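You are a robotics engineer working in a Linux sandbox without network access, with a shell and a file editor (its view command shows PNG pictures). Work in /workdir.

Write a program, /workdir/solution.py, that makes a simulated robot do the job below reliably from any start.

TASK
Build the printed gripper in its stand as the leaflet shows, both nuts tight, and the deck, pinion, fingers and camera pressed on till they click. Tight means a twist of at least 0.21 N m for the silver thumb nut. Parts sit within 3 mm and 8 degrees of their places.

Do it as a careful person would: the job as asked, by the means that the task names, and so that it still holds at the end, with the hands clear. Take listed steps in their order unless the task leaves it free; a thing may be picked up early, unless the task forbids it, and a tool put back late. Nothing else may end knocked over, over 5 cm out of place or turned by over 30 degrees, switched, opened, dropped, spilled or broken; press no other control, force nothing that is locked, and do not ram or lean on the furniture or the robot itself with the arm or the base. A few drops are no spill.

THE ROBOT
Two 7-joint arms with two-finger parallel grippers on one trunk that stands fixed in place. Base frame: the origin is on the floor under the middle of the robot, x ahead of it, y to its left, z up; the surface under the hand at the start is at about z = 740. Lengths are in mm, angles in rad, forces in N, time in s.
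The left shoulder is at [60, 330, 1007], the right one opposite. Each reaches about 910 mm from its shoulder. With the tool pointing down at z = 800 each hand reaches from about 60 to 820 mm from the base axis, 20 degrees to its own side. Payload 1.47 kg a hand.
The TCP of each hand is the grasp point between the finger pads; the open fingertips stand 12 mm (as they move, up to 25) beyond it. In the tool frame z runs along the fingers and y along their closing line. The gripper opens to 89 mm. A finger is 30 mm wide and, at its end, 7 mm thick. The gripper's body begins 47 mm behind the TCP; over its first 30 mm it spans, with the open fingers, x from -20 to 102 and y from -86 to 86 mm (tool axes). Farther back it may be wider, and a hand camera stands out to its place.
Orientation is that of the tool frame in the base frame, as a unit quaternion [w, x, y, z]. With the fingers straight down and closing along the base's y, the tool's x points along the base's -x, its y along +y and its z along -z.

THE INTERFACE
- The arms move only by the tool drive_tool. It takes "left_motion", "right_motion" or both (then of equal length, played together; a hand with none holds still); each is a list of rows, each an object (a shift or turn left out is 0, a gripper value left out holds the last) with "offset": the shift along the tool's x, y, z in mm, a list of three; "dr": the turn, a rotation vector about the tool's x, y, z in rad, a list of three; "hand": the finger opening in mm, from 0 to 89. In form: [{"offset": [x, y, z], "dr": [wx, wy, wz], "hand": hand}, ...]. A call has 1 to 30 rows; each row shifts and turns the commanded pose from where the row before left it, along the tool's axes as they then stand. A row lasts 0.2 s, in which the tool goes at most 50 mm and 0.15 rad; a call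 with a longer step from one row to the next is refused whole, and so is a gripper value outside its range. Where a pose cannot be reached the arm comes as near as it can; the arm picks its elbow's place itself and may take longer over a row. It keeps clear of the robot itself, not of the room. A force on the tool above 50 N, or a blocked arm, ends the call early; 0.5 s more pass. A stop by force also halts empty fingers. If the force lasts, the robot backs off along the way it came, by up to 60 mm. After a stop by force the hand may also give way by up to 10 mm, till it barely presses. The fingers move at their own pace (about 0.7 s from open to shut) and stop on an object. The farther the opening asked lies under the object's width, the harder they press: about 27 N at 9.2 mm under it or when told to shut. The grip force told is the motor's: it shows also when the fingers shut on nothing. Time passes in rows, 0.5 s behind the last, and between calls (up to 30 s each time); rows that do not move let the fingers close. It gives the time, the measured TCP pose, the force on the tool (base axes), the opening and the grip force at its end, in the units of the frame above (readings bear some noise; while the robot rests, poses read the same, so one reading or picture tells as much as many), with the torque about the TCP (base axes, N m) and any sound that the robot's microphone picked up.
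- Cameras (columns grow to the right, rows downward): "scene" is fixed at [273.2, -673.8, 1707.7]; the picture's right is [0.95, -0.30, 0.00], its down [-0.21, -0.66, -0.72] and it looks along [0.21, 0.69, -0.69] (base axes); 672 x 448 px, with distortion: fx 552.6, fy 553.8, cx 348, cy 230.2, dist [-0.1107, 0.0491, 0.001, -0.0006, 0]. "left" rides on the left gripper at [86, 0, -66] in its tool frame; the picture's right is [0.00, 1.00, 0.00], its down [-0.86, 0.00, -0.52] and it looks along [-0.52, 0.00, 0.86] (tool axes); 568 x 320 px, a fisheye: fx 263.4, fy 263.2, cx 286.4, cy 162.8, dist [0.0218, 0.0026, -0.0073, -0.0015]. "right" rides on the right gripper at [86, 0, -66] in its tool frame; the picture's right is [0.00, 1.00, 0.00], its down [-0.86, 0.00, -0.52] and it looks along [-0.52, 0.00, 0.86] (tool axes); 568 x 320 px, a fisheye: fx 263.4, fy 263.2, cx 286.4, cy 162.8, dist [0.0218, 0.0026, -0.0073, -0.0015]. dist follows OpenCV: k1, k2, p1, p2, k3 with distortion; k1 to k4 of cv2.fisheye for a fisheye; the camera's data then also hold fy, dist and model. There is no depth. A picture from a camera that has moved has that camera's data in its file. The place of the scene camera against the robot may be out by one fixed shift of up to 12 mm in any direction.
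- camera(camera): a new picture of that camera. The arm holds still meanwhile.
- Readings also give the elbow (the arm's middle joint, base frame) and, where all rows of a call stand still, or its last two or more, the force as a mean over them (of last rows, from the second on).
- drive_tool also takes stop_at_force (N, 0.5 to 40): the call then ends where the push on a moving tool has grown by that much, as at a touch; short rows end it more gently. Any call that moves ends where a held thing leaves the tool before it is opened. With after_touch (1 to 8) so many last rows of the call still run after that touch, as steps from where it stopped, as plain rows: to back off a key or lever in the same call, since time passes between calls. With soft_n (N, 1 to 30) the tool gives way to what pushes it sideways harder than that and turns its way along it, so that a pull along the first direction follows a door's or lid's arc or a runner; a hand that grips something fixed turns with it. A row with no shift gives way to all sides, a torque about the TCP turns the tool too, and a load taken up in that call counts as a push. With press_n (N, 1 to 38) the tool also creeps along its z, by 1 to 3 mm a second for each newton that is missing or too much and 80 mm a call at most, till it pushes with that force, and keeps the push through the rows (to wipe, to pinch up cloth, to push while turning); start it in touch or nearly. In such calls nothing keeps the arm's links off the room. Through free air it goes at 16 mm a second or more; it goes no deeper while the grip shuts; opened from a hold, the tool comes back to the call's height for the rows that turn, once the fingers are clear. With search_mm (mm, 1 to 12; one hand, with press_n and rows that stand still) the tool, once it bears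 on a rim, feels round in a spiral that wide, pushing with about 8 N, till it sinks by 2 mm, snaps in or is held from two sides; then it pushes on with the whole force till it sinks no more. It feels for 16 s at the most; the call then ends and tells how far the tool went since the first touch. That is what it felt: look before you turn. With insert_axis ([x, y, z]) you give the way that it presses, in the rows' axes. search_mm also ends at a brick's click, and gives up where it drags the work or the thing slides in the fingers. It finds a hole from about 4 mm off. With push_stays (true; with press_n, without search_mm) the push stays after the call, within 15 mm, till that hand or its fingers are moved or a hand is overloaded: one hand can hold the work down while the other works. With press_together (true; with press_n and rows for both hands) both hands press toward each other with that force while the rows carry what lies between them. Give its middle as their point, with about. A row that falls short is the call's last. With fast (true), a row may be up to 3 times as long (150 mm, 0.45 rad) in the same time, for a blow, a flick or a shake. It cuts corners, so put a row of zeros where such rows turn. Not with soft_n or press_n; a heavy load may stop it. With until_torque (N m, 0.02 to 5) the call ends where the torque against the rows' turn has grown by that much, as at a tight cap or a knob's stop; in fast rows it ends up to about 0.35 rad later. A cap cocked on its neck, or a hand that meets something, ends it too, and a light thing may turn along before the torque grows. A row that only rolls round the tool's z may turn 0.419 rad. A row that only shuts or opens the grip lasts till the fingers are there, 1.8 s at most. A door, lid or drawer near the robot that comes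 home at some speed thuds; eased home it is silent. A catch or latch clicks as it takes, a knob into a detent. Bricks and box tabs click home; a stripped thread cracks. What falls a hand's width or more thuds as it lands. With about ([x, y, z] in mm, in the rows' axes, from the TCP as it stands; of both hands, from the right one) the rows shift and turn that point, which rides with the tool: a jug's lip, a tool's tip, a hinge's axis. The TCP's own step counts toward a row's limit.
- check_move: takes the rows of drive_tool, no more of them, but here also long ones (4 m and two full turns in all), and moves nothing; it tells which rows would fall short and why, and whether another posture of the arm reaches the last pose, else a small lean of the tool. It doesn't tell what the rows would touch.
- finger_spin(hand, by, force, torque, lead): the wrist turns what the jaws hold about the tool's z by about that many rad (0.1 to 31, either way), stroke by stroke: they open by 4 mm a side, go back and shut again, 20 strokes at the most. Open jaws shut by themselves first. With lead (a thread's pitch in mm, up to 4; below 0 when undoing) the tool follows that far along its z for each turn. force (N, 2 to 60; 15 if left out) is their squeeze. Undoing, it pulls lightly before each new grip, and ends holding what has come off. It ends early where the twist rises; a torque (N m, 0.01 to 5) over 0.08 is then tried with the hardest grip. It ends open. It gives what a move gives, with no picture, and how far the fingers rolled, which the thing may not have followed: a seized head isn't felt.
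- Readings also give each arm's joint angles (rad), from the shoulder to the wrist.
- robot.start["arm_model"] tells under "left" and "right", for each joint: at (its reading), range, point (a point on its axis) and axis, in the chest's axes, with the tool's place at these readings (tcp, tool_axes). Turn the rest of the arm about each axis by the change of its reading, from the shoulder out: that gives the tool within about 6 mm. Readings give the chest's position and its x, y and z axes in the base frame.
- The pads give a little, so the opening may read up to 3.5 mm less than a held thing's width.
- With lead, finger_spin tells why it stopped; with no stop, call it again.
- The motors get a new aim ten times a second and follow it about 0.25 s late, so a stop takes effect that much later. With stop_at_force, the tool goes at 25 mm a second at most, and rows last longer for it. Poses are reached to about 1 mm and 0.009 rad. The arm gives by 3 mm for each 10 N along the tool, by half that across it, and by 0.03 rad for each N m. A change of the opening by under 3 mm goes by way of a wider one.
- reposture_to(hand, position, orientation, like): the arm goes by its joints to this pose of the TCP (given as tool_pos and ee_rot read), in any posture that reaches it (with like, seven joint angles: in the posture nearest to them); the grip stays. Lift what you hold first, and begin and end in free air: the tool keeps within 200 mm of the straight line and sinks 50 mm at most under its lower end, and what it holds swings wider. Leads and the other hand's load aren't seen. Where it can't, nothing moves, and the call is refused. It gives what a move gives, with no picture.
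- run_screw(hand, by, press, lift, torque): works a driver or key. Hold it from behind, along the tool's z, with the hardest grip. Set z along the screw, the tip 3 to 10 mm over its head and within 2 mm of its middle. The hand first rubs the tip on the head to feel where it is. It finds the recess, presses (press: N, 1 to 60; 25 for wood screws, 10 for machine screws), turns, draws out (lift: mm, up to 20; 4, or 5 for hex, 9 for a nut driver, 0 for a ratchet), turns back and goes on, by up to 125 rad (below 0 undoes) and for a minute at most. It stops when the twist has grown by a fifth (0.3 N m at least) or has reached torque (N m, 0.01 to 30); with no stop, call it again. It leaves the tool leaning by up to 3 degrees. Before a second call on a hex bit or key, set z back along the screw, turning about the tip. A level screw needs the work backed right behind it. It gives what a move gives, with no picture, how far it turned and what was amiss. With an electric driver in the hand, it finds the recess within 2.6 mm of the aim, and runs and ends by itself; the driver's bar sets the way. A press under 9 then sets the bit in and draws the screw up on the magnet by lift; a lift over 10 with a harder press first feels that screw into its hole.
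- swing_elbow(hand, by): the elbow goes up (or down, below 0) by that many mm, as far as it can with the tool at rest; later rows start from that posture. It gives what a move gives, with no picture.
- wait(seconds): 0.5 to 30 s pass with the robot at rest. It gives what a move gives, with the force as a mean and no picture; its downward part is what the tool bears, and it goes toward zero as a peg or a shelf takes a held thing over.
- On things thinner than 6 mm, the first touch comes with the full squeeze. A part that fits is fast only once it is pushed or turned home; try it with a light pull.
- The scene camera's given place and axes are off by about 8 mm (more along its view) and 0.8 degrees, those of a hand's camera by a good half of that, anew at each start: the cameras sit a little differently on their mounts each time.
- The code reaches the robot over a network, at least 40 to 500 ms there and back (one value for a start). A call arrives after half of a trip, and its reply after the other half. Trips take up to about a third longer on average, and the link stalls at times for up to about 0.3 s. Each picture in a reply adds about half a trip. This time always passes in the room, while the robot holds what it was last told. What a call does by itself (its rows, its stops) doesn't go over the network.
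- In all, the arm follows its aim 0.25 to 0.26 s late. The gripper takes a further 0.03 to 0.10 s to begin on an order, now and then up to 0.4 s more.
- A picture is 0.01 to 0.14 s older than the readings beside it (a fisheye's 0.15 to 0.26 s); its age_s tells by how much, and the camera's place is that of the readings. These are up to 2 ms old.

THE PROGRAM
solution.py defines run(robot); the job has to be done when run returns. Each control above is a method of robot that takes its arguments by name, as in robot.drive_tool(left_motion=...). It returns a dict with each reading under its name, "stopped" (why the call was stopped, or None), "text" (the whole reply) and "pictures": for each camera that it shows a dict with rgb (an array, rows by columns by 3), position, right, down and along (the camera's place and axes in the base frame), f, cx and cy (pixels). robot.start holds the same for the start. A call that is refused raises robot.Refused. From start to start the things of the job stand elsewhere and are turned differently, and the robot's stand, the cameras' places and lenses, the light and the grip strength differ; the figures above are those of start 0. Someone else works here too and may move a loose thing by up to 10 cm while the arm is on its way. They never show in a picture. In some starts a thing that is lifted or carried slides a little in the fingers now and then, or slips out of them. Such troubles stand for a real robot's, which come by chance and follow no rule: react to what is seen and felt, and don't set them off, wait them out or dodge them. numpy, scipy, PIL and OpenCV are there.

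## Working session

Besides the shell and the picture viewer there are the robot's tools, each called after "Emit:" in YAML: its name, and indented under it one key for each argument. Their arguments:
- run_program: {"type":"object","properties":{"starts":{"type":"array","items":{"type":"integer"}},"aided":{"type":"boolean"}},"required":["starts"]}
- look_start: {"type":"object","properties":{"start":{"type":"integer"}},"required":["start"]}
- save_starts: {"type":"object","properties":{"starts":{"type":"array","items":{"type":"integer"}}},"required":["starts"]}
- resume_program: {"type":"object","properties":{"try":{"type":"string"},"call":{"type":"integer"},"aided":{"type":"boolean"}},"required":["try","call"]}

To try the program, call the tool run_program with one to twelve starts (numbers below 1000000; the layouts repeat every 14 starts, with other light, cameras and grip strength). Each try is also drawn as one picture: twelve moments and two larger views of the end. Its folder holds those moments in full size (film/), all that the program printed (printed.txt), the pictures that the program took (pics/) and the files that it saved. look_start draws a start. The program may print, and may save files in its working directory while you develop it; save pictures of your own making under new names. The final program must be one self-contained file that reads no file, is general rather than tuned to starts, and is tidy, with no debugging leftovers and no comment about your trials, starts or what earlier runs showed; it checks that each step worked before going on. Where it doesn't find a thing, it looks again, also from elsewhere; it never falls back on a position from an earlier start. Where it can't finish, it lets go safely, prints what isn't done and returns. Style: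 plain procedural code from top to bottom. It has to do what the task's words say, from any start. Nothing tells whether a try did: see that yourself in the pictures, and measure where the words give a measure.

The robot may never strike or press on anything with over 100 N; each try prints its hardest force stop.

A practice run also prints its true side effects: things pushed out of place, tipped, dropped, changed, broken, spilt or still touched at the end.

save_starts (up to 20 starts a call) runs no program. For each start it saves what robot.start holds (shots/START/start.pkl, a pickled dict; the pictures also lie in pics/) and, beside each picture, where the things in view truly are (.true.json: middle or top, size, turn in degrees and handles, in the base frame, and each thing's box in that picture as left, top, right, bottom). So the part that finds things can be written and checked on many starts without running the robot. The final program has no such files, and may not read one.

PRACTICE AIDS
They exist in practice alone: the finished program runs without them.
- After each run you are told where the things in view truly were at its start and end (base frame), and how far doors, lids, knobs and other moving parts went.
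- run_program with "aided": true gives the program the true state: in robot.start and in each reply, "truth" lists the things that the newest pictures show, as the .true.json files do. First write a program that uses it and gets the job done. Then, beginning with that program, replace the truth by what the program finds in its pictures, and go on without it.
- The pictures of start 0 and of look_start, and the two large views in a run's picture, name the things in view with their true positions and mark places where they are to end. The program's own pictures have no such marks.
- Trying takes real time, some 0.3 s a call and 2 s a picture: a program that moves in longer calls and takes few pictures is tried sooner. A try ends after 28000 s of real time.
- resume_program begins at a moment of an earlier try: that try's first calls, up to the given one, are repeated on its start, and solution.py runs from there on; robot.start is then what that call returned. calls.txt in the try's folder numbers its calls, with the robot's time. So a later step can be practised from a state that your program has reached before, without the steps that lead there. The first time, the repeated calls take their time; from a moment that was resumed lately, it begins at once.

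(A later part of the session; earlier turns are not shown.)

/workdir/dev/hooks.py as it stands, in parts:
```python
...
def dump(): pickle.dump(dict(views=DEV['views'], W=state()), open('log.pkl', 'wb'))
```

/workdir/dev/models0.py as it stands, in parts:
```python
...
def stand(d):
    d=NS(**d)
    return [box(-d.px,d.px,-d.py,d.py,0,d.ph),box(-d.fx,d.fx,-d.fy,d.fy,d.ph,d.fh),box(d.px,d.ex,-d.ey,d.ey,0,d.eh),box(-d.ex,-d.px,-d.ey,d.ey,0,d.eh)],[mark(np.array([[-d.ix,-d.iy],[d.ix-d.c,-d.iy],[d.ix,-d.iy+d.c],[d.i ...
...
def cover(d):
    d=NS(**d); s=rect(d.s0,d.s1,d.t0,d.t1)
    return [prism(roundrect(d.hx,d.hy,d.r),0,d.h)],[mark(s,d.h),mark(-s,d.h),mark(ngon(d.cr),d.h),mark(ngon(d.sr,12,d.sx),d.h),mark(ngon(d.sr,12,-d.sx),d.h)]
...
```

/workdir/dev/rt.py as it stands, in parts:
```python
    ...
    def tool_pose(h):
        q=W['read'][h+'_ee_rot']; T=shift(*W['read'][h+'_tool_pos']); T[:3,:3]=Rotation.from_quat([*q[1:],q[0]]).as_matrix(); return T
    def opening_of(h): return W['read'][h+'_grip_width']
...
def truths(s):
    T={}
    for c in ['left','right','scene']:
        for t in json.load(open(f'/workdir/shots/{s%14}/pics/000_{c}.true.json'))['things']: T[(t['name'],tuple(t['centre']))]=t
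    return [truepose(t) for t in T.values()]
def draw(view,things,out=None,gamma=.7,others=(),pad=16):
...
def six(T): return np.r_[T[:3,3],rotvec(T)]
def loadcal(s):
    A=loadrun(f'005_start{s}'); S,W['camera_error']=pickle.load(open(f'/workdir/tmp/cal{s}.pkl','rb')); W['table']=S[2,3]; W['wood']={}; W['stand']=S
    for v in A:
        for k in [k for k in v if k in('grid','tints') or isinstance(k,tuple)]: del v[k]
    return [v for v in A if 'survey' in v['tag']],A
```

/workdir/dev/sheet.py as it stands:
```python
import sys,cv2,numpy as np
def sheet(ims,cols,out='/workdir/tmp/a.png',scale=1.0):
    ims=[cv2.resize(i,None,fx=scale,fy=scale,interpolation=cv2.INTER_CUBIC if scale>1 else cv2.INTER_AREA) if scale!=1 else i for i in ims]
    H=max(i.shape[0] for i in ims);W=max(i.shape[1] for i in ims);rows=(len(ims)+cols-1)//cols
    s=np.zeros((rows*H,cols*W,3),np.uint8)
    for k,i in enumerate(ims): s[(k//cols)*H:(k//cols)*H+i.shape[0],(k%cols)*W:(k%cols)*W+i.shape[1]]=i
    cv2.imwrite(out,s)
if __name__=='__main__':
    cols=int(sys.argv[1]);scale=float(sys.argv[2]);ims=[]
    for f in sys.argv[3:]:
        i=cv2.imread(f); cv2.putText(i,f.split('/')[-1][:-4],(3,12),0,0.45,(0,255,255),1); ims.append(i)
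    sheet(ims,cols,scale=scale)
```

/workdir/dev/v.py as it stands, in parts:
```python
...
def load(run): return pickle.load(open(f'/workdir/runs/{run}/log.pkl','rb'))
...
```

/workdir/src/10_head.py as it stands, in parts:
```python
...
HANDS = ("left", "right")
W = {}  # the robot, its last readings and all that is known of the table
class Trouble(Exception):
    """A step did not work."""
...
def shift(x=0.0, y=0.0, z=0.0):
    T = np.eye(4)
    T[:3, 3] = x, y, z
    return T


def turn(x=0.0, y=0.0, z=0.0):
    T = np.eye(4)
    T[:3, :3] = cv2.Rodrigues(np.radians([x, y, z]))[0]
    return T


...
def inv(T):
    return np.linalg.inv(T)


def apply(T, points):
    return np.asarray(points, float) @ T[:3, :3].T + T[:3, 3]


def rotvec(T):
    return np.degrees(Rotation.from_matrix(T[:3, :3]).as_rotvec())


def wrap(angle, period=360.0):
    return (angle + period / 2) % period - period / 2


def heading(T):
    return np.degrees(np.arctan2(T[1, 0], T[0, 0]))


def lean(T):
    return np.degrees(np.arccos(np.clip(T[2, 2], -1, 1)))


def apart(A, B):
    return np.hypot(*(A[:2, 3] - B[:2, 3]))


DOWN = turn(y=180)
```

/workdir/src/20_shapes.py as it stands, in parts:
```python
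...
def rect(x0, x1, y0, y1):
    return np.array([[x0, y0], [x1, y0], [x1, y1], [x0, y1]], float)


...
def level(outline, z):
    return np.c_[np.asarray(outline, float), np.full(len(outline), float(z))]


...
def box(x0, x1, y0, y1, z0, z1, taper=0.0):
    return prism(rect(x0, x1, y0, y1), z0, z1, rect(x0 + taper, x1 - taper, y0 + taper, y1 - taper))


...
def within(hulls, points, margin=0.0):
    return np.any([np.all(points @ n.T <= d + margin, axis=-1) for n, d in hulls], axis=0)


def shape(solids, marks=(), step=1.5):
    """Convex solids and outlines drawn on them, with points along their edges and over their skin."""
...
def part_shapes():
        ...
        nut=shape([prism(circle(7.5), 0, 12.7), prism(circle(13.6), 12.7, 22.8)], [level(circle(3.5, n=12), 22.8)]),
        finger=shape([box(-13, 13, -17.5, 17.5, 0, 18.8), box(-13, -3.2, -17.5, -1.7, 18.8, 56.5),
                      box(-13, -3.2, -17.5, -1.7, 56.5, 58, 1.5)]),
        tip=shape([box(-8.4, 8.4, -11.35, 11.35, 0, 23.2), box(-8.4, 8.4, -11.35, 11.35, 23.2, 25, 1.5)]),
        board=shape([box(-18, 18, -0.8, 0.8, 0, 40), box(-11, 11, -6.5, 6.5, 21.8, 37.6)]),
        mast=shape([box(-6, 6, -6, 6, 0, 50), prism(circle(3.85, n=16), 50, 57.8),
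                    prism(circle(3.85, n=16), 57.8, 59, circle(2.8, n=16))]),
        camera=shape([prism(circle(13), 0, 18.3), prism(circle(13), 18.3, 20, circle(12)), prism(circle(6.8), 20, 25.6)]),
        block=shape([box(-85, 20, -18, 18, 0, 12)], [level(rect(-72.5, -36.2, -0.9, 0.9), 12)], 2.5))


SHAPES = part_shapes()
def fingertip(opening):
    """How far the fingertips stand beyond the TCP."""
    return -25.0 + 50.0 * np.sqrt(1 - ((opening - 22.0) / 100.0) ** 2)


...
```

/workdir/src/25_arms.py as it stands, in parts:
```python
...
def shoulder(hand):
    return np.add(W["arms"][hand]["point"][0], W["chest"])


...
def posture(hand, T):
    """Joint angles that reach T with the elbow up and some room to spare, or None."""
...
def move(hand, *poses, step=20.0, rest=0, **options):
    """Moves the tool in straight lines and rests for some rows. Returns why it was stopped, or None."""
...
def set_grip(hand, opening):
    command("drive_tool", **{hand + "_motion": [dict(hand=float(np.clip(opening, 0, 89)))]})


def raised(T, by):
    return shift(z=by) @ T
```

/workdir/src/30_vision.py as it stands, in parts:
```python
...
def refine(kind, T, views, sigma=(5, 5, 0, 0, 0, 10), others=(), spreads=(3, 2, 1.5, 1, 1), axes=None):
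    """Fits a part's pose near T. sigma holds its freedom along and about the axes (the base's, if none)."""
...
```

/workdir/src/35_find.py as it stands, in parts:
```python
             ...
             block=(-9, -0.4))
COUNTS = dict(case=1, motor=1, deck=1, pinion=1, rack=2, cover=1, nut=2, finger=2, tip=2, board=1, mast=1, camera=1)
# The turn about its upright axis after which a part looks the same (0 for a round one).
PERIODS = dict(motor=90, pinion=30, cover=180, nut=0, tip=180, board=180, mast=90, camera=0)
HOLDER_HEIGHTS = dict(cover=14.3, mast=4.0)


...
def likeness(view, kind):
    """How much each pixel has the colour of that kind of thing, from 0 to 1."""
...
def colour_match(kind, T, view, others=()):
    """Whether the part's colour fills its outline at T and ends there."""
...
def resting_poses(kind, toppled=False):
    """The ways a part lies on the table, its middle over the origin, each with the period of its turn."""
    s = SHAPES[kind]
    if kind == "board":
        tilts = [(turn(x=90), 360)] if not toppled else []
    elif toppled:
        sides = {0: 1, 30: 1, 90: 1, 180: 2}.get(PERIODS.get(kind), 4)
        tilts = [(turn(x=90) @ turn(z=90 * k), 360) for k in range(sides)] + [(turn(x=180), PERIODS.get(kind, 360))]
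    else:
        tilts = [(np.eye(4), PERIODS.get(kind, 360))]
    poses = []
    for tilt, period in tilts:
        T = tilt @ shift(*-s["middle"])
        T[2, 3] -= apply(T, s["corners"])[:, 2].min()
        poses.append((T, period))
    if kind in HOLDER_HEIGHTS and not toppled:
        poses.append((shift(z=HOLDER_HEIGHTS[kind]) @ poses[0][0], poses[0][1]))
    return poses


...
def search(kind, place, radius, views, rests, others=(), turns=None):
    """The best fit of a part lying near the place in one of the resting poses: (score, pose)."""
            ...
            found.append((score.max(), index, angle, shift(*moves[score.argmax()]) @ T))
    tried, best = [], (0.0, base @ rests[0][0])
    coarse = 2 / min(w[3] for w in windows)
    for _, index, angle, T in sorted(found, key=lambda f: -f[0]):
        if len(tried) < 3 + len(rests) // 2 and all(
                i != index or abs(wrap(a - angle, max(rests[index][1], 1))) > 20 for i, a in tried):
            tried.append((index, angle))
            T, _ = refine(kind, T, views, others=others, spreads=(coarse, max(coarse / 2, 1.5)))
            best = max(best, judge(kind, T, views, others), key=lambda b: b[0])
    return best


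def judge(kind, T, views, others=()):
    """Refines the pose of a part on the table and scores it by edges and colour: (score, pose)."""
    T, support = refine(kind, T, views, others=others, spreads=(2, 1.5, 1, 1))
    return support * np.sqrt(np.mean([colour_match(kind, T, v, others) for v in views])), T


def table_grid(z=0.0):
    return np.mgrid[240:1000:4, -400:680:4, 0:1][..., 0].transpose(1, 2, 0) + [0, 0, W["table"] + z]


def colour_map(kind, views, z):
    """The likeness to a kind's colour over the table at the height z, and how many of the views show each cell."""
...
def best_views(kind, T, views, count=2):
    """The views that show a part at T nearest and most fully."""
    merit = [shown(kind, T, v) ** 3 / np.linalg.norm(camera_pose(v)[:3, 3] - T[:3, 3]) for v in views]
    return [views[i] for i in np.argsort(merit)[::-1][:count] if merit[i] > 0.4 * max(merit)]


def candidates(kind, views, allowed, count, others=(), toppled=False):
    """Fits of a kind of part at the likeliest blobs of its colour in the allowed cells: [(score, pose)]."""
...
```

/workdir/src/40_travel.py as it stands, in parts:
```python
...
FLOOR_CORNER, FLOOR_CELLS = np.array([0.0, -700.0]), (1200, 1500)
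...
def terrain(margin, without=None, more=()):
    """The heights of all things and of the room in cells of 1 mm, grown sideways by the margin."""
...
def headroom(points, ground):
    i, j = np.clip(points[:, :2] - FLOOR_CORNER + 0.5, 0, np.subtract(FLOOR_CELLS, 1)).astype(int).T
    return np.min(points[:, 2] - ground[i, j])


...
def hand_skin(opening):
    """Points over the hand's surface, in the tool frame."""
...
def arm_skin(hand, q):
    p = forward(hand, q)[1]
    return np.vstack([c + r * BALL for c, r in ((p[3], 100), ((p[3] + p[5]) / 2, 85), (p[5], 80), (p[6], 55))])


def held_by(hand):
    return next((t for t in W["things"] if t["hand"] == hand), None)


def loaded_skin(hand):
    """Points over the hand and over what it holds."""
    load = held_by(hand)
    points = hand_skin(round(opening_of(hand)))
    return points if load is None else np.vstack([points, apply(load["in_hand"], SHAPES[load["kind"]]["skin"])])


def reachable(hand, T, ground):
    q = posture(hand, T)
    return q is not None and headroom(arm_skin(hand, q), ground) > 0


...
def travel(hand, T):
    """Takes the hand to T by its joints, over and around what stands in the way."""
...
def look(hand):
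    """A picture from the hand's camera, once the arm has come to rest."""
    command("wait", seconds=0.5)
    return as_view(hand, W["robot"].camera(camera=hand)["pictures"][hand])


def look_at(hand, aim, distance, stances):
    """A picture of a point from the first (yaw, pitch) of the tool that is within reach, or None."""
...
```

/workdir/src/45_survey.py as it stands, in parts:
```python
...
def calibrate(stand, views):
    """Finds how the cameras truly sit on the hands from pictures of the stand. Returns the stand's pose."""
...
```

View /workdir/tmp/a.png

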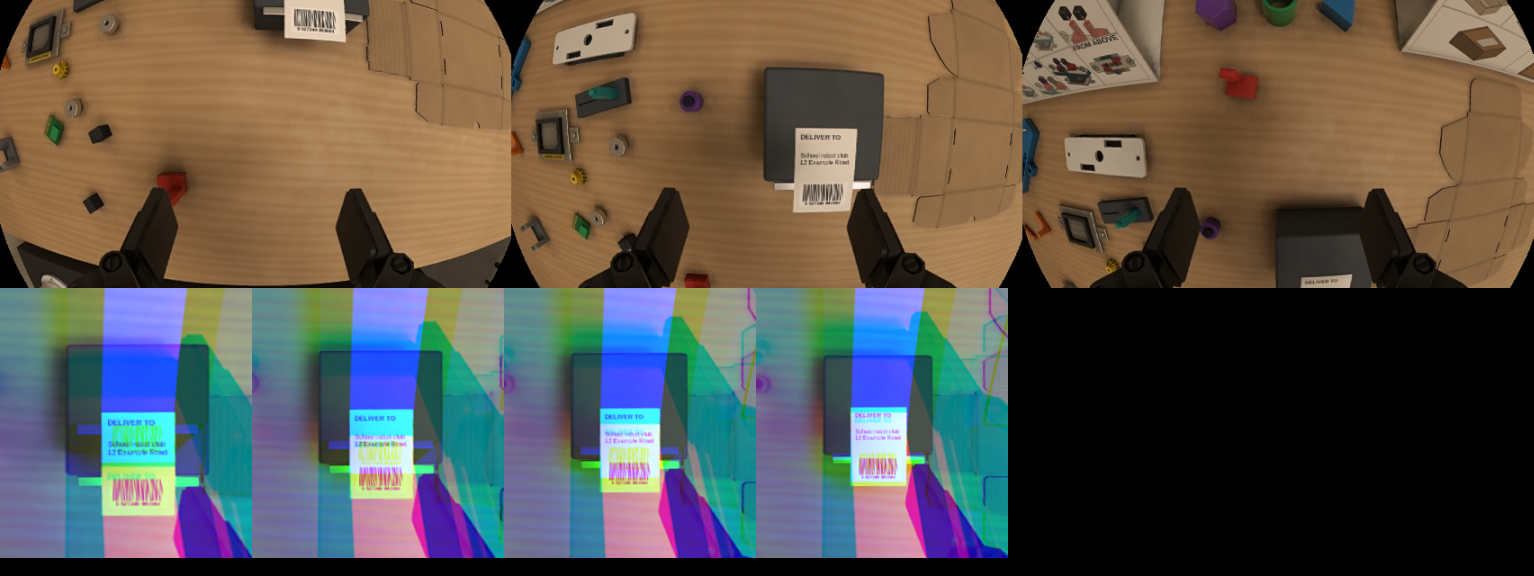

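```bash
cd /workdir; python3 - <<'E'
p='src/20_shapes.py'; s=open(p).read()
s=s.replace('''block=shape([box(-85, 20, -18, 18, 0, 12)], [level(rect(-72.5, -36.2, -0.9, 0.9), 12)], 2.5))''','''block=shape([box(-52.5, 52.5, -18, 18, 0, 12)], step=2.5),
        rest=shape([box(-55, 55, -16, 16, 0, 14)], step=2.5))''')
open(p,'w').write(s)
p='src/35_find.py'; s=open(p).read()
s=s.replace("mast=1, camera=1)\n","mast=1, camera=1,\n              block=1)\n").replace("mast=90, camera=0)","mast=90, camera=0, block=180,\n               stand=180)")
s=s.replace("HOLDER_HEIGHTS = dict(cover=14.3, mast=4.0)\n","REST_HEIGHT, SOCKET_HEIGHT = 14.3, 4.0  # of the cover on its rest and of the mast in its block\n")
s=s.replace('''    if kind in HOLDER_HEIGHTS and not toppled:
        poses.append((shift(z=HOLDER_HEIGHTS[kind]) @ poses[0][0], poses[0][1]))
''','''    if kind == "cover" and not toppled:
        poses.append((shift(z=REST_HEIGHT) @ poses[0][0], poses[0][1]))
''')
s=s.replace('''    if kind == "board":
        tilts = [(turn(x=90), 360)] if not toppled else []
''','''    if kind == "board" or (toppled and kind in ("block", "cover")):
        tilts = [] if toppled else [(turn(x=90), 360)]
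''')
open(p,'w').write(s)
E
cat >> src/45_survey.py <<'E'


def footprints(things, margin):
    """The cells of the table's grid that these things cover."""
    covered = np.zeros(table_grid().shape[:2], np.uint8)
    for kind, T in things:
        for solid in SHAPES[kind]["solids"]:
            outline = (apply(T, solid.reshape(-1, 3)) - table_grid()[0, 0])[:, 1::-1] * 2
            cv2.fillConvexPoly(covered, cv2.convexHull(outline.astype(np.int32)), 1, shift=3)
    return ndimage.distance_transform_edt(covered == 0) * 4 <= margin


def known(without=None):
    return [(t["kind"], t["pose"]) for t in W["things"] if t is not without and not t["hand"]]


def add_thing(kind, pose, fixed=False):
    W["things"].append(dict(kind=kind, pose=pose, fixed=fixed, hand=None))
    return W["things"][-1]


def find_bounds(views):
    """Where the table's wood ends: at the wall to the left and at the leaflet behind the stand."""
    wood, _ = colour_map("wood", views, 0)
    x, y = table_grid()[:, 0, 0], table_grid()[0, :, 1]
    along_wall = np.percentile(wood[(x > 450) & (x < 850)], 50, axis=0)
    along_leaflet = np.percentile(wood[:, np.abs(y - W["stand"][1, 3]) < 150], 85, axis=1)
    W["wall"] = y[(y > W["stand"][1, 3] + 200) & ((along_wall < 0.5) | (y == y[-1]))][0] - 2
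    W["leaflet"] = x[(x > W["stand"][0, 3] + 150) & ((along_leaflet < 0.5) | (x == x[-1]))][0] - 2


def map_room(views):
    """The heights of the table, the wall, the leaflet and whatever else is not a known thing."""
    wood, _ = colour_map("wood", views, 0)
    clutter = ndimage.binary_opening((wood < 0.7) & ~footprints(known(), 16), np.ones((9, 9)))
    x, y = table_grid()[..., 0], table_grid()[..., 1]
    clutter &= (y < W["wall"]) & (x > 280)
    behind_edge = ndimage.binary_dilation(clutter & (x > W["leaflet"]), iterations=6) & (x > W["leaflet"])
    heights = np.maximum(80 * clutter, behind_edge * (10 + 3 * (x - W["leaflet"])))
    heights = np.where(y < W["wall"], heights, 2000)
    i, j = [np.clip((np.arange(n) + a - b + 2) // 4, 0, m - 1).astype(int)
            for n, a, b, m in zip(FLOOR_CELLS, FLOOR_CORNER, table_grid()[0, 0], wood.shape)]
    W["room"] = (W["table"] + heights[np.ix_(i, j)]).astype(np.float32)


def missing(kind):
    return COUNTS[kind] - sum(t["kind"] == kind for t in W["things"])


def in_socket(kind, T):
    """The pose T, raised if it is that of the mast standing in its block."""
    held = kind == "mast" and lean(T) < 10 and any(k == "block" and apart(T, U) < 45 for k, U in known())
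    return raised(T, W["table"] + SOCKET_HEIGHT - T[2, 3]) if held else T


def find_things(views):
    """Finds the loose things anew: the surest first, and toppled ones last."""
    W["things"] = [t for t in W["things"] if t["fixed"] or t["hand"]]
    x, y = table_grid()[..., 0], table_grid()[..., 1]
    on_table = (y < W["wall"] - 5) & (x > 260) & ((x < W["leaflet"]) | (np.abs(y - W["stand"][1, 3]) > 200))
    for least, extra, toppled in ((0.4, 1, False), (0.3, 3, False), (0.25, 2, True), (0.15, 3, False), (0.12, 2, True)):
        allowed, others = on_table & ~footprints([k for k in known() if k[0] not in ("block", "rest")], 5), known()
        pool = [(score, kind, T) for kind in COUNTS if missing(kind) > 0
                for score, T in candidates(kind, views, allowed, missing(kind) + extra, others, toppled)]
        for score, kind, T in sorted(pool, key=lambda p: -p[0]):
            middle = apply(T, SHAPES[kind]["middle"])
            taken = any(within(SHAPES[k]["hulls"], apply(inv(U), [[*middle[:2], U[2, 3] + 3], middle]), 4).any()
                        for k, U in known() if {k, kind} not in ({"mast", "block"}, {"cover", "rest"}))
            if score > least and missing(kind) > 0 and not taken:
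                add_thing(kind, T)["score"] = score
    for thing in W["things"]:
        if not thing["fixed"] and not thing["hand"]:
            thing["pose"] = in_socket(thing["kind"], thing["pose"])


def survey_views(offset=0):
    """Pictures of the whole table from above."""
    lines = [("right", -130, (420, 590, 760)), ("left", 90, (420, 590, 760)), ("left", 300, (760, 590, 420))]
    views = [look_at(hand, np.array([x - offset, y - offset, W["table"]]), 290, [(180, 22), (180, 32)])
             for hand, y, xs in lines for x in xs]
    return [view for view in views if view is not None]
E
cat > dev/c5.py <<'E'
from rt import *
import time,sys
ims=[]
for s in range(int(sys.argv[1]),12,2):
    V,A=loadcal(s); W['things']=[]; add_thing('stand',W['stand'],True); t=time.time()
    find_bounds(V); find_things(V); map_room(V); TT=truths(s); o=[]
    for th in W['things'][1:]:
        k,T=th['kind'],th['pose']; kk,U=min(TT,key=lambda t:apart(t[1],T)); dy=wrap(heading(T)-heading(U),max(1,PERIODS.get(k,360)))
        if k=='block': o.append(f"block {th['score']:.2f}")
        elif kk!=k or apart(U,T)>3 or abs(dy)>6 or abs(T[2,3]-U[2,3])>2 or th['score']<0.4: o.append(f"{k} {th['score']:.2f} [{kk} {apart(U,T):.1f}mm {dy:.0f}d z{T[2,3]-U[2,3]:.0f}]")
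    print(s,f'{time.time()-t:.0f}s wall',W['wall']-W['stand'][1,3].round(),'leaf',W['leaflet']-W['stand'][0,3].round(),len(W['things']),o,flush=True)
    pickle.dump({k:W[k] for k in W},open(f'/workdir/tmp/W{s}.pkl','wb'))
    cv2.imwrite(f'/workdir/tmp/t{s}.png',cv2.applyColorMap(np.clip((terrain(0)[240:1000,300:1380]-740)*2.5,0,255).astype(np.uint8)[::-1,::-1],cv2.COLORMAP_TURBO))
E
cd dev; (python3 c5.py 0 > ../tmp/o0 2>&1 & python3 c5.py 1 > ../tmp/o1 2>&1; wait); cat ../tmp/o0 ../tmp/o1 | cut -c1-300; python3 sheet.py 4 0.36 ../tmp/t{0,1,2,3,4,5,6,7,8,9,10,11}.png
```

```text
0 24s wall 353.0 leaf 228.0 18 ['block 0.71', 'nut 0.31 [deck 137.9mm 0d z0]']
2 33s wall 350.0 leaf 242.0 18 ['block 0.79', 'nut 0.38 [finger 155.5mm 0d z0]', 'motor 0.26 [deck 207.5mm -28d z60]']
4 30s wall 349.0 leaf 230.0 18 ['block 0.67', 'nut 0.36 [motor 17.1mm 0d z1]', 'nut 0.32 [tip 289.0mm -0d z14]', 'motor 0.26 [pinion 211.1mm -37d z1]']
6 32s wall 349.0 leaf 240.0 18 ['block 0.77', 'nut 0.29 [mast 329.0mm 0d z10]', 'nut 0.28 [mast 272.0mm -0d z10]']
8 37s wall 353.0 leaf 240.0 18 ['mast 0.52 [mast 3.5mm -10d z0]', 'board 0.48 [mast 248.5mm 57d z3]', 'block 0.53', 'nut 0.31 [motor 5.5mm 0d z-0]', 'motor 0.23 [deck 191.5mm -13d z-0]']
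10 24s wall 353.0 leaf 236.0 18 ['block 0.55']
1 25s wall 350.0 leaf 242.0 18 ['block 0.78', 'nut 0.33 [nut 341.3mm -0d z14]']
3 26s wall 352.0 leaf 241.0 18 ['block 0.67', 'nut 0.26 [camera 204.6mm -0d z14]']
5 27s wall 351.0 leaf 245.0 18 ['deck 0.68 [deck 0.9mm -180d z0]', 'block 0.63', 'mast 0.54 [mast 0.7mm -7d z1]', 'nut 0.34 [mast 141.5mm 0d z11]']
7 33s wall 353.0 leaf 233.0 18 ['block 0.51', 'nut 0.34 [mast 269.2mm -0d z-3]', 'nut 0.28 [mast 186.8mm 0d z10]']
9 25s wall 353.0 leaf 241.0 18 ['block 0.71']
11 24s wall 350.0 leaf 242.0 18 ['block 0.71', 'nut 0.31 [mast 266.0mm 0d z10]']
```

View /workdir/tmp/a.png

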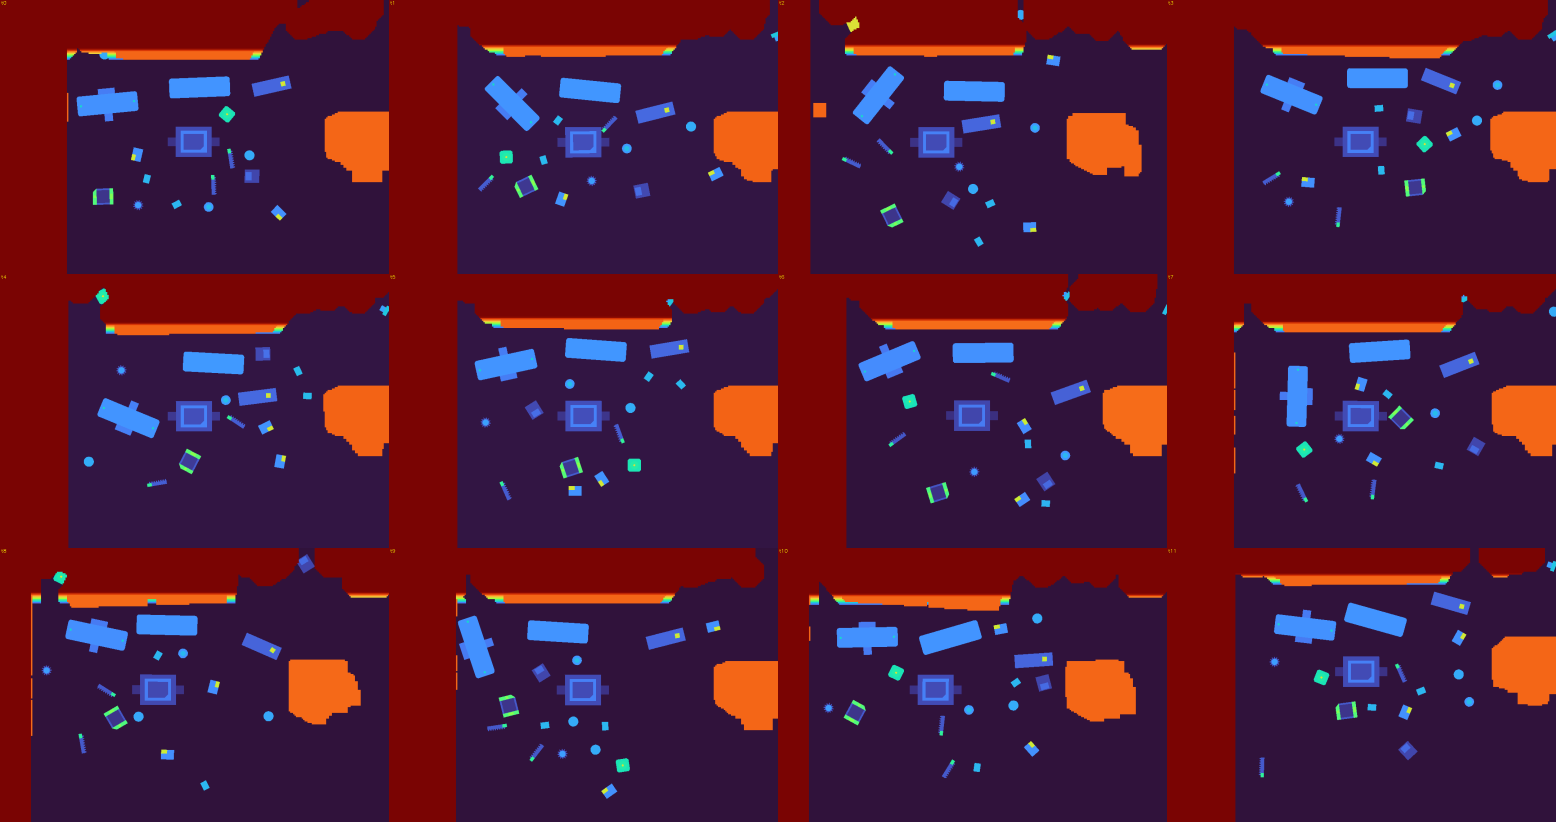

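```bash
cd /workdir/dev; cat > ../tmp/l.py <<'E'
import sys; sys.path.insert(0,'/workdir/dev')
from rt import *
ims=[]
for s in (0,2,4,6,7,8):
    V,A=loadcal(s); TT=truths(s); row=[]
    for k,T in TT:
        if k in('nut','motor'):
            near=best_views(k,T,V); sc,U=search(k,T[:2,3],10,near,resting_poses(k))
            print(s,k,f'{sc:.2f} {apart(T,U):.1f}',[round(float(colour_match(k,U,v)),2) for v in near],round(refine(k,U,near)[1],2),end='; ')
            v=near[0]; a=draw(v,[(k,U)],130,pad=30); v2=dict(v,rgb=np.dstack([likeness(v,k)*255]*3)); row+=[a,draw(v2,[(k,U)],130,pad=30,gamma=1)]
    print(); ims+=row
sheet(ims,12)
E
python3 ../tmp/l.py
```

```text
0 motor 0.62 1.1 [0.83, 0.77] 0.7; 0 nut 0.69 1.1 [0.8, 0.89] 0.75; 0 nut 0.70 1.7 [0.91, 0.83] 0.75; 
2 motor 0.50 1.6 [0.57, 0.49] 0.69; 2 nut 0.69 0.6 [0.89, 0.77] 0.74; 2 nut 0.69 2.0 [0.93, 0.65] 0.78; 
4 motor 0.48 1.2 [0.65, 0.41] 0.67; 4 nut 0.71 1.2 [0.88, 0.7] 0.8; 4 nut 0.63 1.0 [0.95, 0.76] 0.7; 
6 motor 0.65 1.4 [0.97, 0.77] 0.71; 6 nut 0.70 1.5 [0.92, 0.89] 0.76; 6 nut 0.72 1.4 [0.89, 0.75] 0.79; 
7 motor 0.53 1.1 [0.82, 0.77] 0.62; 7 nut 0.71 0.3 [0.94, 0.8] 0.77; 7 nut 0.50 1.7 [0.81, 0.9] 0.55; 
8 motor 0.59 0.3 [0.78, 0.82] 0.66; 8 nut 0.62 1.2 [0.93, 0.83] 0.66; 8 nut 0.69 0.6 [0.85, 0.76] 0.77; 
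```

View /workdir/tmp/a.png

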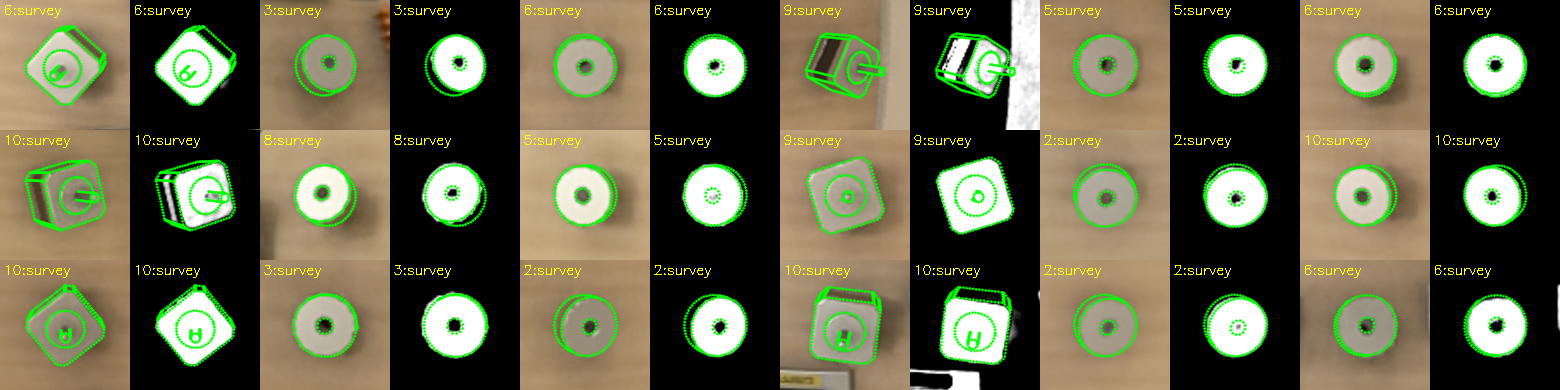

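```bash
cd /workdir; python3 - <<'E'
p='src/45_survey.py'; s=open(p).read()
s=s.replace('''(x > 260) & ((x < W["leaflet"]) | (np.abs(y - W["stand"][1, 3]) > 200))''','''(x > 260) & (x < W["leaflet"] + np.where(np.abs(y - W["stand"][1, 3]) > 220, 25, -10))''')
s=s.replace("((0.4, 1, False), (0.3, 3, False), (0.25, 2, True), (0.15, 3, False), (0.12, 2, True))","((0.45, 1, False), (0.4, 5, False), (0.35, 3, True), (0.25, 3, False), (0.2, 3, True))")
open(p,'w').write(s)
p='src/35_find.py'; s=open(p).read()
s=s.replace('''            best = max(best, judge(kind, T, views, others), key=lambda b: b[0])
    return best
''','''            best = max(best, judge(kind, T, views, others), key=lambda b: b[0])
    if kind in ("case", "deck"):  # these look nearly the same the other way round
        best = max((judge(kind, best[1] @ turn(z=a), views, others) for a in (0, 180)), key=lambda b: b[0])
    return best
''')
open(p,'w').write(s)
p='dev/c5.py'; s=open(p).read()
s=s.replace("        if k=='block': o.append(f\"block {th['score']:.2f}\")\n        elif","        if k in('case','deck'): o.append(k+' flip %.2f'%(th['score']-judge(k,T@turn(z=180),best_views(k,T,V))[0]))\n        if k=='block': pass\n        elif")
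open(p,'w').write(s)
E
cd dev; (python3 c5.py 0 > ../tmp/o0 2>&1 & python3 c5.py 1 > ../tmp/o1 2>&1; wait); cat ../tmp/o0 ../tmp/o1 | cut -c1-300
```

```text
0 24s wall 353.0 leaf 228.0 18 ['deck flip 0.13', 'case flip 0.10']
2 26s wall 350.0 leaf 242.0 18 ['deck flip 0.12', 'case flip 0.09']
4 24s wall 349.0 leaf 230.0 18 ['deck flip 0.15', 'case flip 0.11']
6 22s wall 349.0 leaf 240.0 18 ['deck flip 0.13', 'case flip 0.06']
8 23s wall 353.0 leaf 240.0 18 ['deck flip 0.11', 'case flip 0.09', 'mast 0.52 [mast 3.5mm -10d z0]']
10 21s wall 353.0 leaf 236.0 18 ['deck flip 0.13', 'case flip 0.10']
1 20s wall 350.0 leaf 242.0 18 ['deck flip 0.06', 'case flip 0.08']
3 21s wall 352.0 leaf 241.0 18 ['deck flip 0.13', 'case flip 0.13']
5 24s wall 351.0 leaf 245.0 18 ['deck flip 0.17', 'case flip 0.09', 'mast 0.54 [mast 0.7mm -7d z1]']
7 19s wall 353.0 leaf 233.0 18 ['deck flip 0.17', 'case flip 0.05']
9 22s wall 353.0 leaf 241.0 18 ['deck flip 0.12', 'case flip 0.11']
11 17s wall 350.0 leaf 242.0 18 ['deck flip 0.20', 'case flip 0.09']
```

```bash
cd /workdir; cat > src/50_handling.py <<'E'

# ---------------------------------------------------------------- taking and setting down

ACROSS_Y, ACROSS_X, ALL_ROUND = (0, 180), (90, 270), tuple(range(0, 360, 30))
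# Where the fingers take a part: a point in it, the fingertips' height for putting it in, its width there, and the
# turns of the hand.
GRIPS = dict(case=[((0, 0, 28), 22, 56, ACROSS_X)],
             motor=[((0, 0, 20), 15, 35.2, ACROSS_Y + ACROSS_X)],
             deck=[((x, 0, 11), 4, 54, ACROSS_Y) for x in (41, -41)],
             pinion=[((0, 0, 17), 12.5, 16.2, ALL_ROUND)],
             rack=[((21.15, 2.4, 24), 16, 8.2, ACROSS_Y), ((21.15, 2.4, 24), 16, 11.7, ACROSS_X)],
             cover=[((0, 0, 3), 0.8, 54, ACROSS_Y)],
             nut=[((0, 0, 17), 10, 27.2, ALL_ROUND)],
             finger=[((0, 0, 11), 4, 35, ACROSS_Y)],
             tip=[((0, 0, 15), 8, 22.7, ACROSS_Y), ((0, 0, 15), 8, 16.8, ACROSS_X)],
             board=[((0, y, 30), 24, 36, ACROSS_X) for y in (9, -9)],
             mast=[((0, 0, 40), 36, 12, ACROSS_Y + ACROSS_X)],
             camera=[((0, 0, 12), 5, 26, ALL_ROUND)])
# How far the fingers open beyond a part on each side, and how far they keep from other things: best first.
ROOM = ((6, 6), (5, 3), (3.5, 1))


def grip_at(point, beyond, width, angle, pitch=0, roll=0):
    """The tool's pose in a part's frame, with the fingertips that far beyond the point."""
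    return shift(*point) @ turn(z=angle) @ DOWN @ turn(y=pitch) @ turn(x=roll) @ shift(z=beyond - fingertip(width))


def upright_grips(kind):
    return [(grip_at(p, p[2] - height, width, a), width) for p, height, width, angles in GRIPS[kind] for a in angles]


def tilted_grips(kind, T):
    """Grips on a part at T with the tool no more than 50 degrees off upright, the steepest first."""
    grips = []
    for (point, _, width, angles), pitch, roll in itertools.product(GRIPS[kind], range(-165, 181, 15),
                                                                    (0, 5, -5, 10, -10, 14, -14)):
        for angle, beyond in itertools.product(angles, (12, 9, 6, 3)):
            G = grip_at(point, beyond, width, angle, pitch, roll)
            tilt, slant = lean(T @ G @ DOWN), abs(np.degrees(np.arcsin((T @ G)[2, 1])))
            if tilt < 50 and slant < 15 and beyond > 1.5 + width / 2 * np.sin(np.radians(slant)):
                grips.append((tilt + 3 * slant + 3 * abs(roll) - beyond, G, width, roll))
    return [g[1:] for g in sorted(grips, key=lambda g: g[0])]


def surroundings(thing, pose, margin):
    """The terrain about a part at that pose: grown by the margin, grown for hovering, and the part's own."""
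    ground = terrain(margin, thing)
    own = terrain(1, thing, [(thing["kind"], pose)])
    return np.maximum(ground, own), cv2.dilate(own, np.ones((21, 21)))


def hovering(T, points, ground, least=25):
    """T raised till these points, given in its frame, are well above the ground."""
    return raised(T, max(least, 18 - headroom(apply(T, points), ground)))


def workable(hand, T, width, gap, grounds, points=None):
    """The pose to hover at, if the hand can come down to T and shut or open there; else None."""
    ground, wide = grounds
    opened = hand_skin(round(width + 2 * gap))
    if (headroom(apply(T, opened), ground) < 0.5
            or apply(T, hand_skin(round(width)))[:, 2].min() < W["table"] + 0.7):
        return None
    above = hovering(T, opened if points is None else np.vstack([opened, points]), wide)
    if above[2, 3] < T[2, 3] + 150 and reachable(hand, T, ground) and reachable(hand, above, ground):
        return above
    return None


def plan_direct(thing, pose, goals):
    """How the left hand takes the part at that pose from above, to put it in at one of the goals; or None."""
    if lean(pose) > 5:
        return None
    skin, at_goal, allowed = SHAPES[thing["kind"]]["skin"], (terrain(1, thing), terrain(10, thing)), {}
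    for gap, margin in ROOM:
        grounds, plans = surroundings(thing, pose, margin), []
        for index, (G, width) in enumerate(upright_grips(thing["kind"])):
            above = workable("left", pose @ G, width, gap, grounds)
            for goal in goals if above is not None else ():
                key = np.round(goal @ G, 1).tobytes()
                if key not in allowed:
                    allowed[key] = workable("left", goal @ G, width, 3.5, at_goal, apply(inv(G), skin)) is not None
                if allowed[key]:
                    turns = abs(wrap(heading(above) - heading(tool_pose("left")))) + abs(heading(goal @ G))
                    plans.append((turns + 1000 * (width != GRIPS[thing["kind"]][0][2]),
                                  dict(hand="left", grip=G, width=width, gap=gap, above=above, goal=goal)))
        if plans:
            return min(plans, key=lambda p: p[0])[1]
    return None


def free_spots(thing):
    """Places on the table in front of the robot, those with most room first."""
    free = ndimage.distance_transform_edt(terrain(0, thing)[::5, ::5] < W["table"] + 1) * 5
    x, y = np.mgrid[370:620:20, -220:360:20].reshape(2, -1)
    room = free[((x - FLOOR_CORNER[0]) // 5).astype(int), ((y - FLOOR_CORNER[1]) // 5).astype(int)]
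    radius = np.linalg.norm(SHAPES[thing["kind"]]["size"][:2]) / 2
    merit = np.minimum(room, radius + 50) - 0.1 * np.hypot(x - 480, y - 20)
    spots = []
    for i in np.argsort(-merit):
        if all(np.hypot(x[i] - a, y[i] - b) > 50 for a, b in spots):
            spots.append((x[i], y[i]))
    return spots[:8]


def plan_landing(hand, thing, G, width, rests, spots, useful):
    """A pose on the table at which the hand can set the part down and leave it, and which is useful; or None."""
    skin, near = SHAPES[thing["kind"]]["skin"], terrain(8, thing)
    for (x, y), rest in itertools.product(spots, rests):
        poses = [shift(x, y, W["table"]) @ turn(z=angle) @ rest for angle in range(0, 360, 30)]
        for P in sorted(poses, key=lambda P: abs(wrap(heading(P @ G) - heading(thing["pose"] @ G)))):
            if (lean(P @ G @ DOWN) < 50 and headroom(apply(P, skin), near) > -1 and posture(hand, P @ G) is not None
                    and workable(hand, P @ G, width, 4, surroundings(thing, P, 4), apply(inv(G), skin)) is not None
                    and useful(P)):
                return P
    return None


def plan_fetch(thing, useful):
    """How either hand takes the part as it lies and sets it down where it is of use; or None."""
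    kind, pose, spots = thing["kind"], thing["pose"], free_spots(thing)
    rests = [resting_poses(kind)[0][0]]
    hands = sorted(HANDS, key=lambda hand: np.linalg.norm(pose[:3, 3] - shoulder(hand)) - 60 * (hand == "left"))
    grips, tries = tilted_grips(kind, pose), 0
    for gap, margin in ROOM[1:]:
        grounds = surroundings(thing, pose, margin)
        for (G, width, roll), hand in itertools.product(grips, hands):
            if lean(rests[0] @ G @ DOWN) >= 50:
                continue
            above = workable(hand, pose @ G, width, gap, grounds)
            if above is None:
                continue
            level_grip = G @ turn(x=-roll)
            level_grip = raised(level_grip, 0) if kind == "board" else level_grip
            low = apply(rests[0] @ level_grip, hand_skin(round(width)))[:, 2].min()
            level_grip = inv(rests[0]) @ raised(rests[0] @ level_grip, max(0, 1 - low) * (roll != 0))
            landing = plan_landing(hand, thing, level_grip, width, rests, spots, useful)
            if landing is not None:
                return dict(hand=hand, grip=G, width=width, gap=gap, above=above, landing=landing,
                            release=landing @ level_grip)
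            tries += 1
    return None


def inspect(thing, view):
    """Finds a loose part anew in a close picture."""
    kind, others = thing["kind"], known(thing)
    middle = apply(thing["pose"], SHAPES[kind]["middle"])
    rests = [(in_socket(kind, shift(*middle[:2], W["table"]) @ T)[2, 3] - W["table"] - T[2, 3], T, period)
             for T, period in resting_poses(kind)]
    score, T = search(kind, middle, 10, [view], [(raised(T, z), period) for z, T, period in rests], others)
    if score < 0.55 and resting_poses(kind, True):
        score, T = max((score, T), search(kind, middle, 10, [view], resting_poses(kind, True), others),
                       key=lambda found: found[0])
    thing["score"] = score
    if score < 0.35:
        raise Trouble(f"the {kind} is not where it was")
    return T


def nearest_twin(kind, T, like):
    """Of the poses in which the part looks the same as at T, the one nearest to the other pose."""
    period = PERIODS.get(kind, 360) or 1
    return max((T @ turn(z=a) for a in range(0, 360, period)), key=lambda U: np.trace(U[:3, :3].T @ like[:3, :3]))


def take(thing, plan):
    """Takes a part as planned. Returns False, with nothing taken, if it doesn't lie as the plan expects."""
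    hand, kind, width = plan["hand"], thing["kind"], plan["width"]
    set_grip(hand, width + 2 * plan["gap"])
    travel(hand, plan["above"])
    expected = thing["pose"]
    thing["pose"] = nearest_twin(kind, inspect(thing, look(hand)), expected)
    T = thing["pose"] @ plan["grip"]
    above = workable(hand, T, width, plan["gap"], surroundings(thing, thing["pose"], 1))
    if above is None or apart(expected, thing["pose"]) > 8 or np.linalg.norm(rotvec(inv(expected) @ thing["pose"])) > 20:
        return False
    if move(hand, above) or move(hand, T, step=4, stop_at_force=8):
        move(hand, above)
        raise Trouble(f"the fingers met something on their way down to the {kind}")
    set_grip(hand, width - 10)
    if not width - 6 < opening_of(hand) < width + 4:
        set_grip(hand, width + 2 * plan["gap"])
        move(hand, above)
        raise Trouble(f"the fingers did not shut on the {kind}")
    view = look(hand)
    thing["pose"], support = refine(kind, thing["pose"], [view], (2, 2, 0, 0, 0, 4 * (PERIODS.get(kind) != 0)), known(thing))
    thing.update(hand=hand, in_hand=inv(view["tool"]) @ thing["pose"], width=width, first=view, support=support)
    carry(hand, hovering(view["tool"], loaded_skin(hand), terrain(10)), step=10)
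    return True


def carry(hand, *poses, **options):
    stopped = move(hand, *poses, **options)
    if stopped:
        raise Trouble(f"the {hand} hand was stopped: {stopped}")


def let_go(hand, gap):
    thing = held_by(hand)
    thing.update(pose=tool_pose(hand) @ thing["in_hand"], hand=None)
    set_grip(hand, thing["width"] + 2 * gap)


def rise(hand):
    carry(hand, hovering(tool_pose(hand), loaded_skin(hand), terrain(10)), step=10)


def set_down(hand, T):
    """Lowers the tool to T, or till what it holds meets the table, and leaves the part there."""
    points = loaded_skin(hand)
    travel(hand, hovering(T, points, terrain(10)))
    low = raised(T, W["table"] - apply(T, points)[:, 2].min())
    if not move(hand, raised(low, 5), step=5, stop_at_force=5):
        move(hand, raised(low, -4), step=0.8, stop_at_force=3)
    let_go(hand, 4)
    rise(hand)
E
cat > src/60_build.py <<'E'

# ---------------------------------------------------------------- building

HALF_TURN = turn(z=180)
# The leaflet's steps: the part, what it sits on and where, how deep it goes in, and the force that clicks it home.
STEPS = (("case", "stand", shift(z=8), 8, 0),
         ("motor", "case", shift(z=5), 42, 0),
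         ("deck", "case", shift(z=42), 6, 30),
         ("pinion", "deck", shift(z=8), 15, 30),
         ("back rack", "deck", shift(9, 16.5, 8), 11, 0),
         ("front rack", "deck", HALF_TURN @ shift(9, 16.5, 8), 11, 0),
         ("cover", "deck", shift(z=18.8), 28, 0),
         ("right nut", "deck", shift(74, 0, 23.8), 7, 0),
         ("left nut", "deck", shift(-74, 0, 23.8), 7, 0),
         ("right finger", "back rack", shift(18.3, -7, 17), 21, 30),
         ("left finger", "front rack", shift(18.3, -7, 17), 21, 30),
         ("right tip", "right finger", shift(-8.1, -9.6, 37), 21, 0),
         ("left tip", "left finger", shift(-8.1, -9.6, 37), 21, 0),
         ("board", "deck", shift(0, 36.5, 4), 12, 0),
         ("mast", "deck", shift(0, -38.1, 4), 12, 0),
         ("camera", "mast", shift(z=50), 9, 30))


def get_ready():
    """Finds the stand, the cameras' true places, the room and all parts."""
    views = survey_views()
    x, y = table_grid()[..., 0], table_grid()[..., 1]
    _, stand = max(candidates("stand", views, (x > 400) & (x < 800) & (y > -100) & (y < 400), 4), key=lambda f: f[0])
    stand = nearest_twin("stand", stand, turn(z=-90))
    aim = stand[:3, 3] + [0, 0, 10]
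    close = [look_at("left", aim, 185, [(yaw, pitch), (yaw, 25)])
             for yaw, pitch in ((225, -15), (270, 0), (315, 20), (180, 5), (135, -15), (90, 0), (45, 20))]
    close += [look_at("right", aim, 185, [(yaw, 10), (yaw, 25), (225, 35)]) for yaw in (225, 150)]
    W["stand"], support = calibrate(stand, [view for view in close if view is not None])
    W["table"] = W["stand"][2, 3]
    W["built"]["stand"] = add_thing("stand", W["stand"], fixed=True)
    find_bounds(views)
    find_things(views)
    for kind, T in known():
        if kind == "cover" and T[2, 3] > W["table"] + 5:
            add_thing("rest", raised(T, -REST_HEIGHT), fixed=True)
    map_room(views)


def pick_up(kind, goal):
    """Gets a part of that kind into the left hand, upright. Returns it and its goal."""
    goals = [goal @ turn(z=a) for a in range(0, 360, PERIODS.get(kind, 360) or 30)]
    for _ in range(8):
        loose = [t for t in W["things"] if t["kind"] == kind and not t["fixed"]]
        if not loose:
            raise Trouble(f"no {kind} was seen")
        loose.sort(key=lambda t: apart(t["pose"], goal))
        for thing in loose:
            plan = plan_direct(thing, thing["pose"], goals)
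            if plan:
                break
        else:
            for thing in loose:
                plan = plan_fetch(thing, lambda P: plan_direct(thing, P, goals) is not None)
                if plan:
                    break
            else:
                raise Trouble(f"no hand can take the {kind} as it lies")
        if take(thing, plan):
            if "goal" in plan:
                return thing, plan["goal"]
            set_down(plan["hand"], plan["release"])
            thing["pose"] = plan["landing"]
    raise Trouble(f"the {kind} could not be taken")
E
cat > dev/c6.py <<'E'
from rt import *
import time,sys
for s in range(int(sys.argv[1]),12,2):
    W.clear(); W.update(pickle.load(open(f'/workdir/tmp/W{s}.pkl','rb'))); W['read']=pickle.load(open(f'/workdir/shots/{s}/start.pkl','rb')); B={'stand':W['things'][0]}; o=[]; t0=time.time()
    for k,T in known():
        if k=='cover': add_thing('rest',raised(T,-REST_HEIGHT),True)
    for name,sup,off,depth,press in STEPS:
        kind=name.split()[-1]; goal=B[sup]['pose']@off; goals=[goal@turn(z=a) for a in range(0,360,PERIODS.get(kind,360) or 30)]
        th=[t for t in W['things'] if t['kind']==kind and not t['fixed']][0]; t=time.time()
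        if kind!='board':
            p=plan_direct(th,th['pose'],goals)
            if p:
                if p['gap']<6: o.append(f"{kind} gap{p['gap']}")
            else:
                p=plan_fetch(th,lambda P:plan_direct(th,P,goals) is not None)
                o.append(f"{kind.upper()} NONE {th['pose'][:2,3].round()}" if p is None else f"{kind} {p['hand'][0]} tilt{lean(th['pose']@p['grip']@DOWN):.0f} roll{np.degrees(np.arcsin((th['pose']@p['grip'])[2,1])):.0f} g{p['gap']}"+(f" {time.time()-t:.0f}s" if time.time()-t>3 else ''))
        th.update(pose=goal,fixed=True); B[name]=th
    print(s,f'{time.time()-t0:.0f}s','; '.join(o),flush=True)
E
cd dev; (timeout 500 python3 c6.py 0 > ../tmp/o0 2>&1 & timeout 500 python3 c6.py 1 > ../tmp/o1 2>&1; wait); cat ../tmp/o0 ../tmp/o1 | cut -c1-400
```

```text
(no output)
```

```bash
cd /workdir/dev; cat > ../tmp/l.py <<'E'
import sys; sys.path.insert(0,'/workdir/dev')
from rt import *
import time
s=0
W.update(pickle.load(open(f'/workdir/tmp/W{s}.pkl','rb'))); W['read']=pickle.load(open(f'/workdir/shots/{s}/start.pkl','rb'))
def T(n,f):
    t=time.time(); r=f(); print(n,round(time.time()-t,3),flush=True); return r
for m in (0,1,6,10): g=T(f'terrain{m}',lambda:terrain(m))
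print(len(hand_skin(40))); T('head',lambda:headroom(hand_skin(40),g))
th=[t for t in W['things'] if t['kind']=='case'][0]; goal=W['stand']@shift(z=8)
T('sur',lambda:surroundings(th,th['pose'],6))
p=T('direct',lambda:plan_direct(th,th['pose'],[goal])); print(p and p['gap'])
for G,w in upright_grips('case'):
    for P in (th['pose'],goal):
        U=P@G; print(six(U),headroom(apply(U,hand_skin(63)),terrain(1,th)),posture('left',U), posture('left',U) is not None and headroom(arm_skin('left',posture('left',U)),g))
T('tg',lambda:len(tilted_grips('case',th['pose']))); T('spots',lambda:free_spots(th))
E
timeout 100 python3 ../tmp/l.py
```

```text
terrain0 0.058
terrain1 0.049
terrain6 0.078
terrain10 0.153
2626
head 0.0
sur 0.123
direct 0.411
6
[453.49 393.05 784.2  179.98   2.67  -0.  ] 23.416974796908335 [-0.16  0.12  0.    2.51 -0.    0.51 -0.13] 113.30891869613038
[ 605.57  141.32  792.2    -0.1  -180.     -0.  ] 15.41666714527048 [ 0.33  0.57  0.    1.78 -0.    0.79 -2.81] 138.82037243392733
[453.49 393.05 784.2   -2.67 179.98   0.  ] 23.416974796908335 None False
[ 605.57  141.32  792.2  -180.      0.1     0.  ] 15.41666714527048 [ 0.33  0.57  0.    1.78 -0.    0.79  0.33] 138.82037243392756
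tg 0.289
spots 0.059
```

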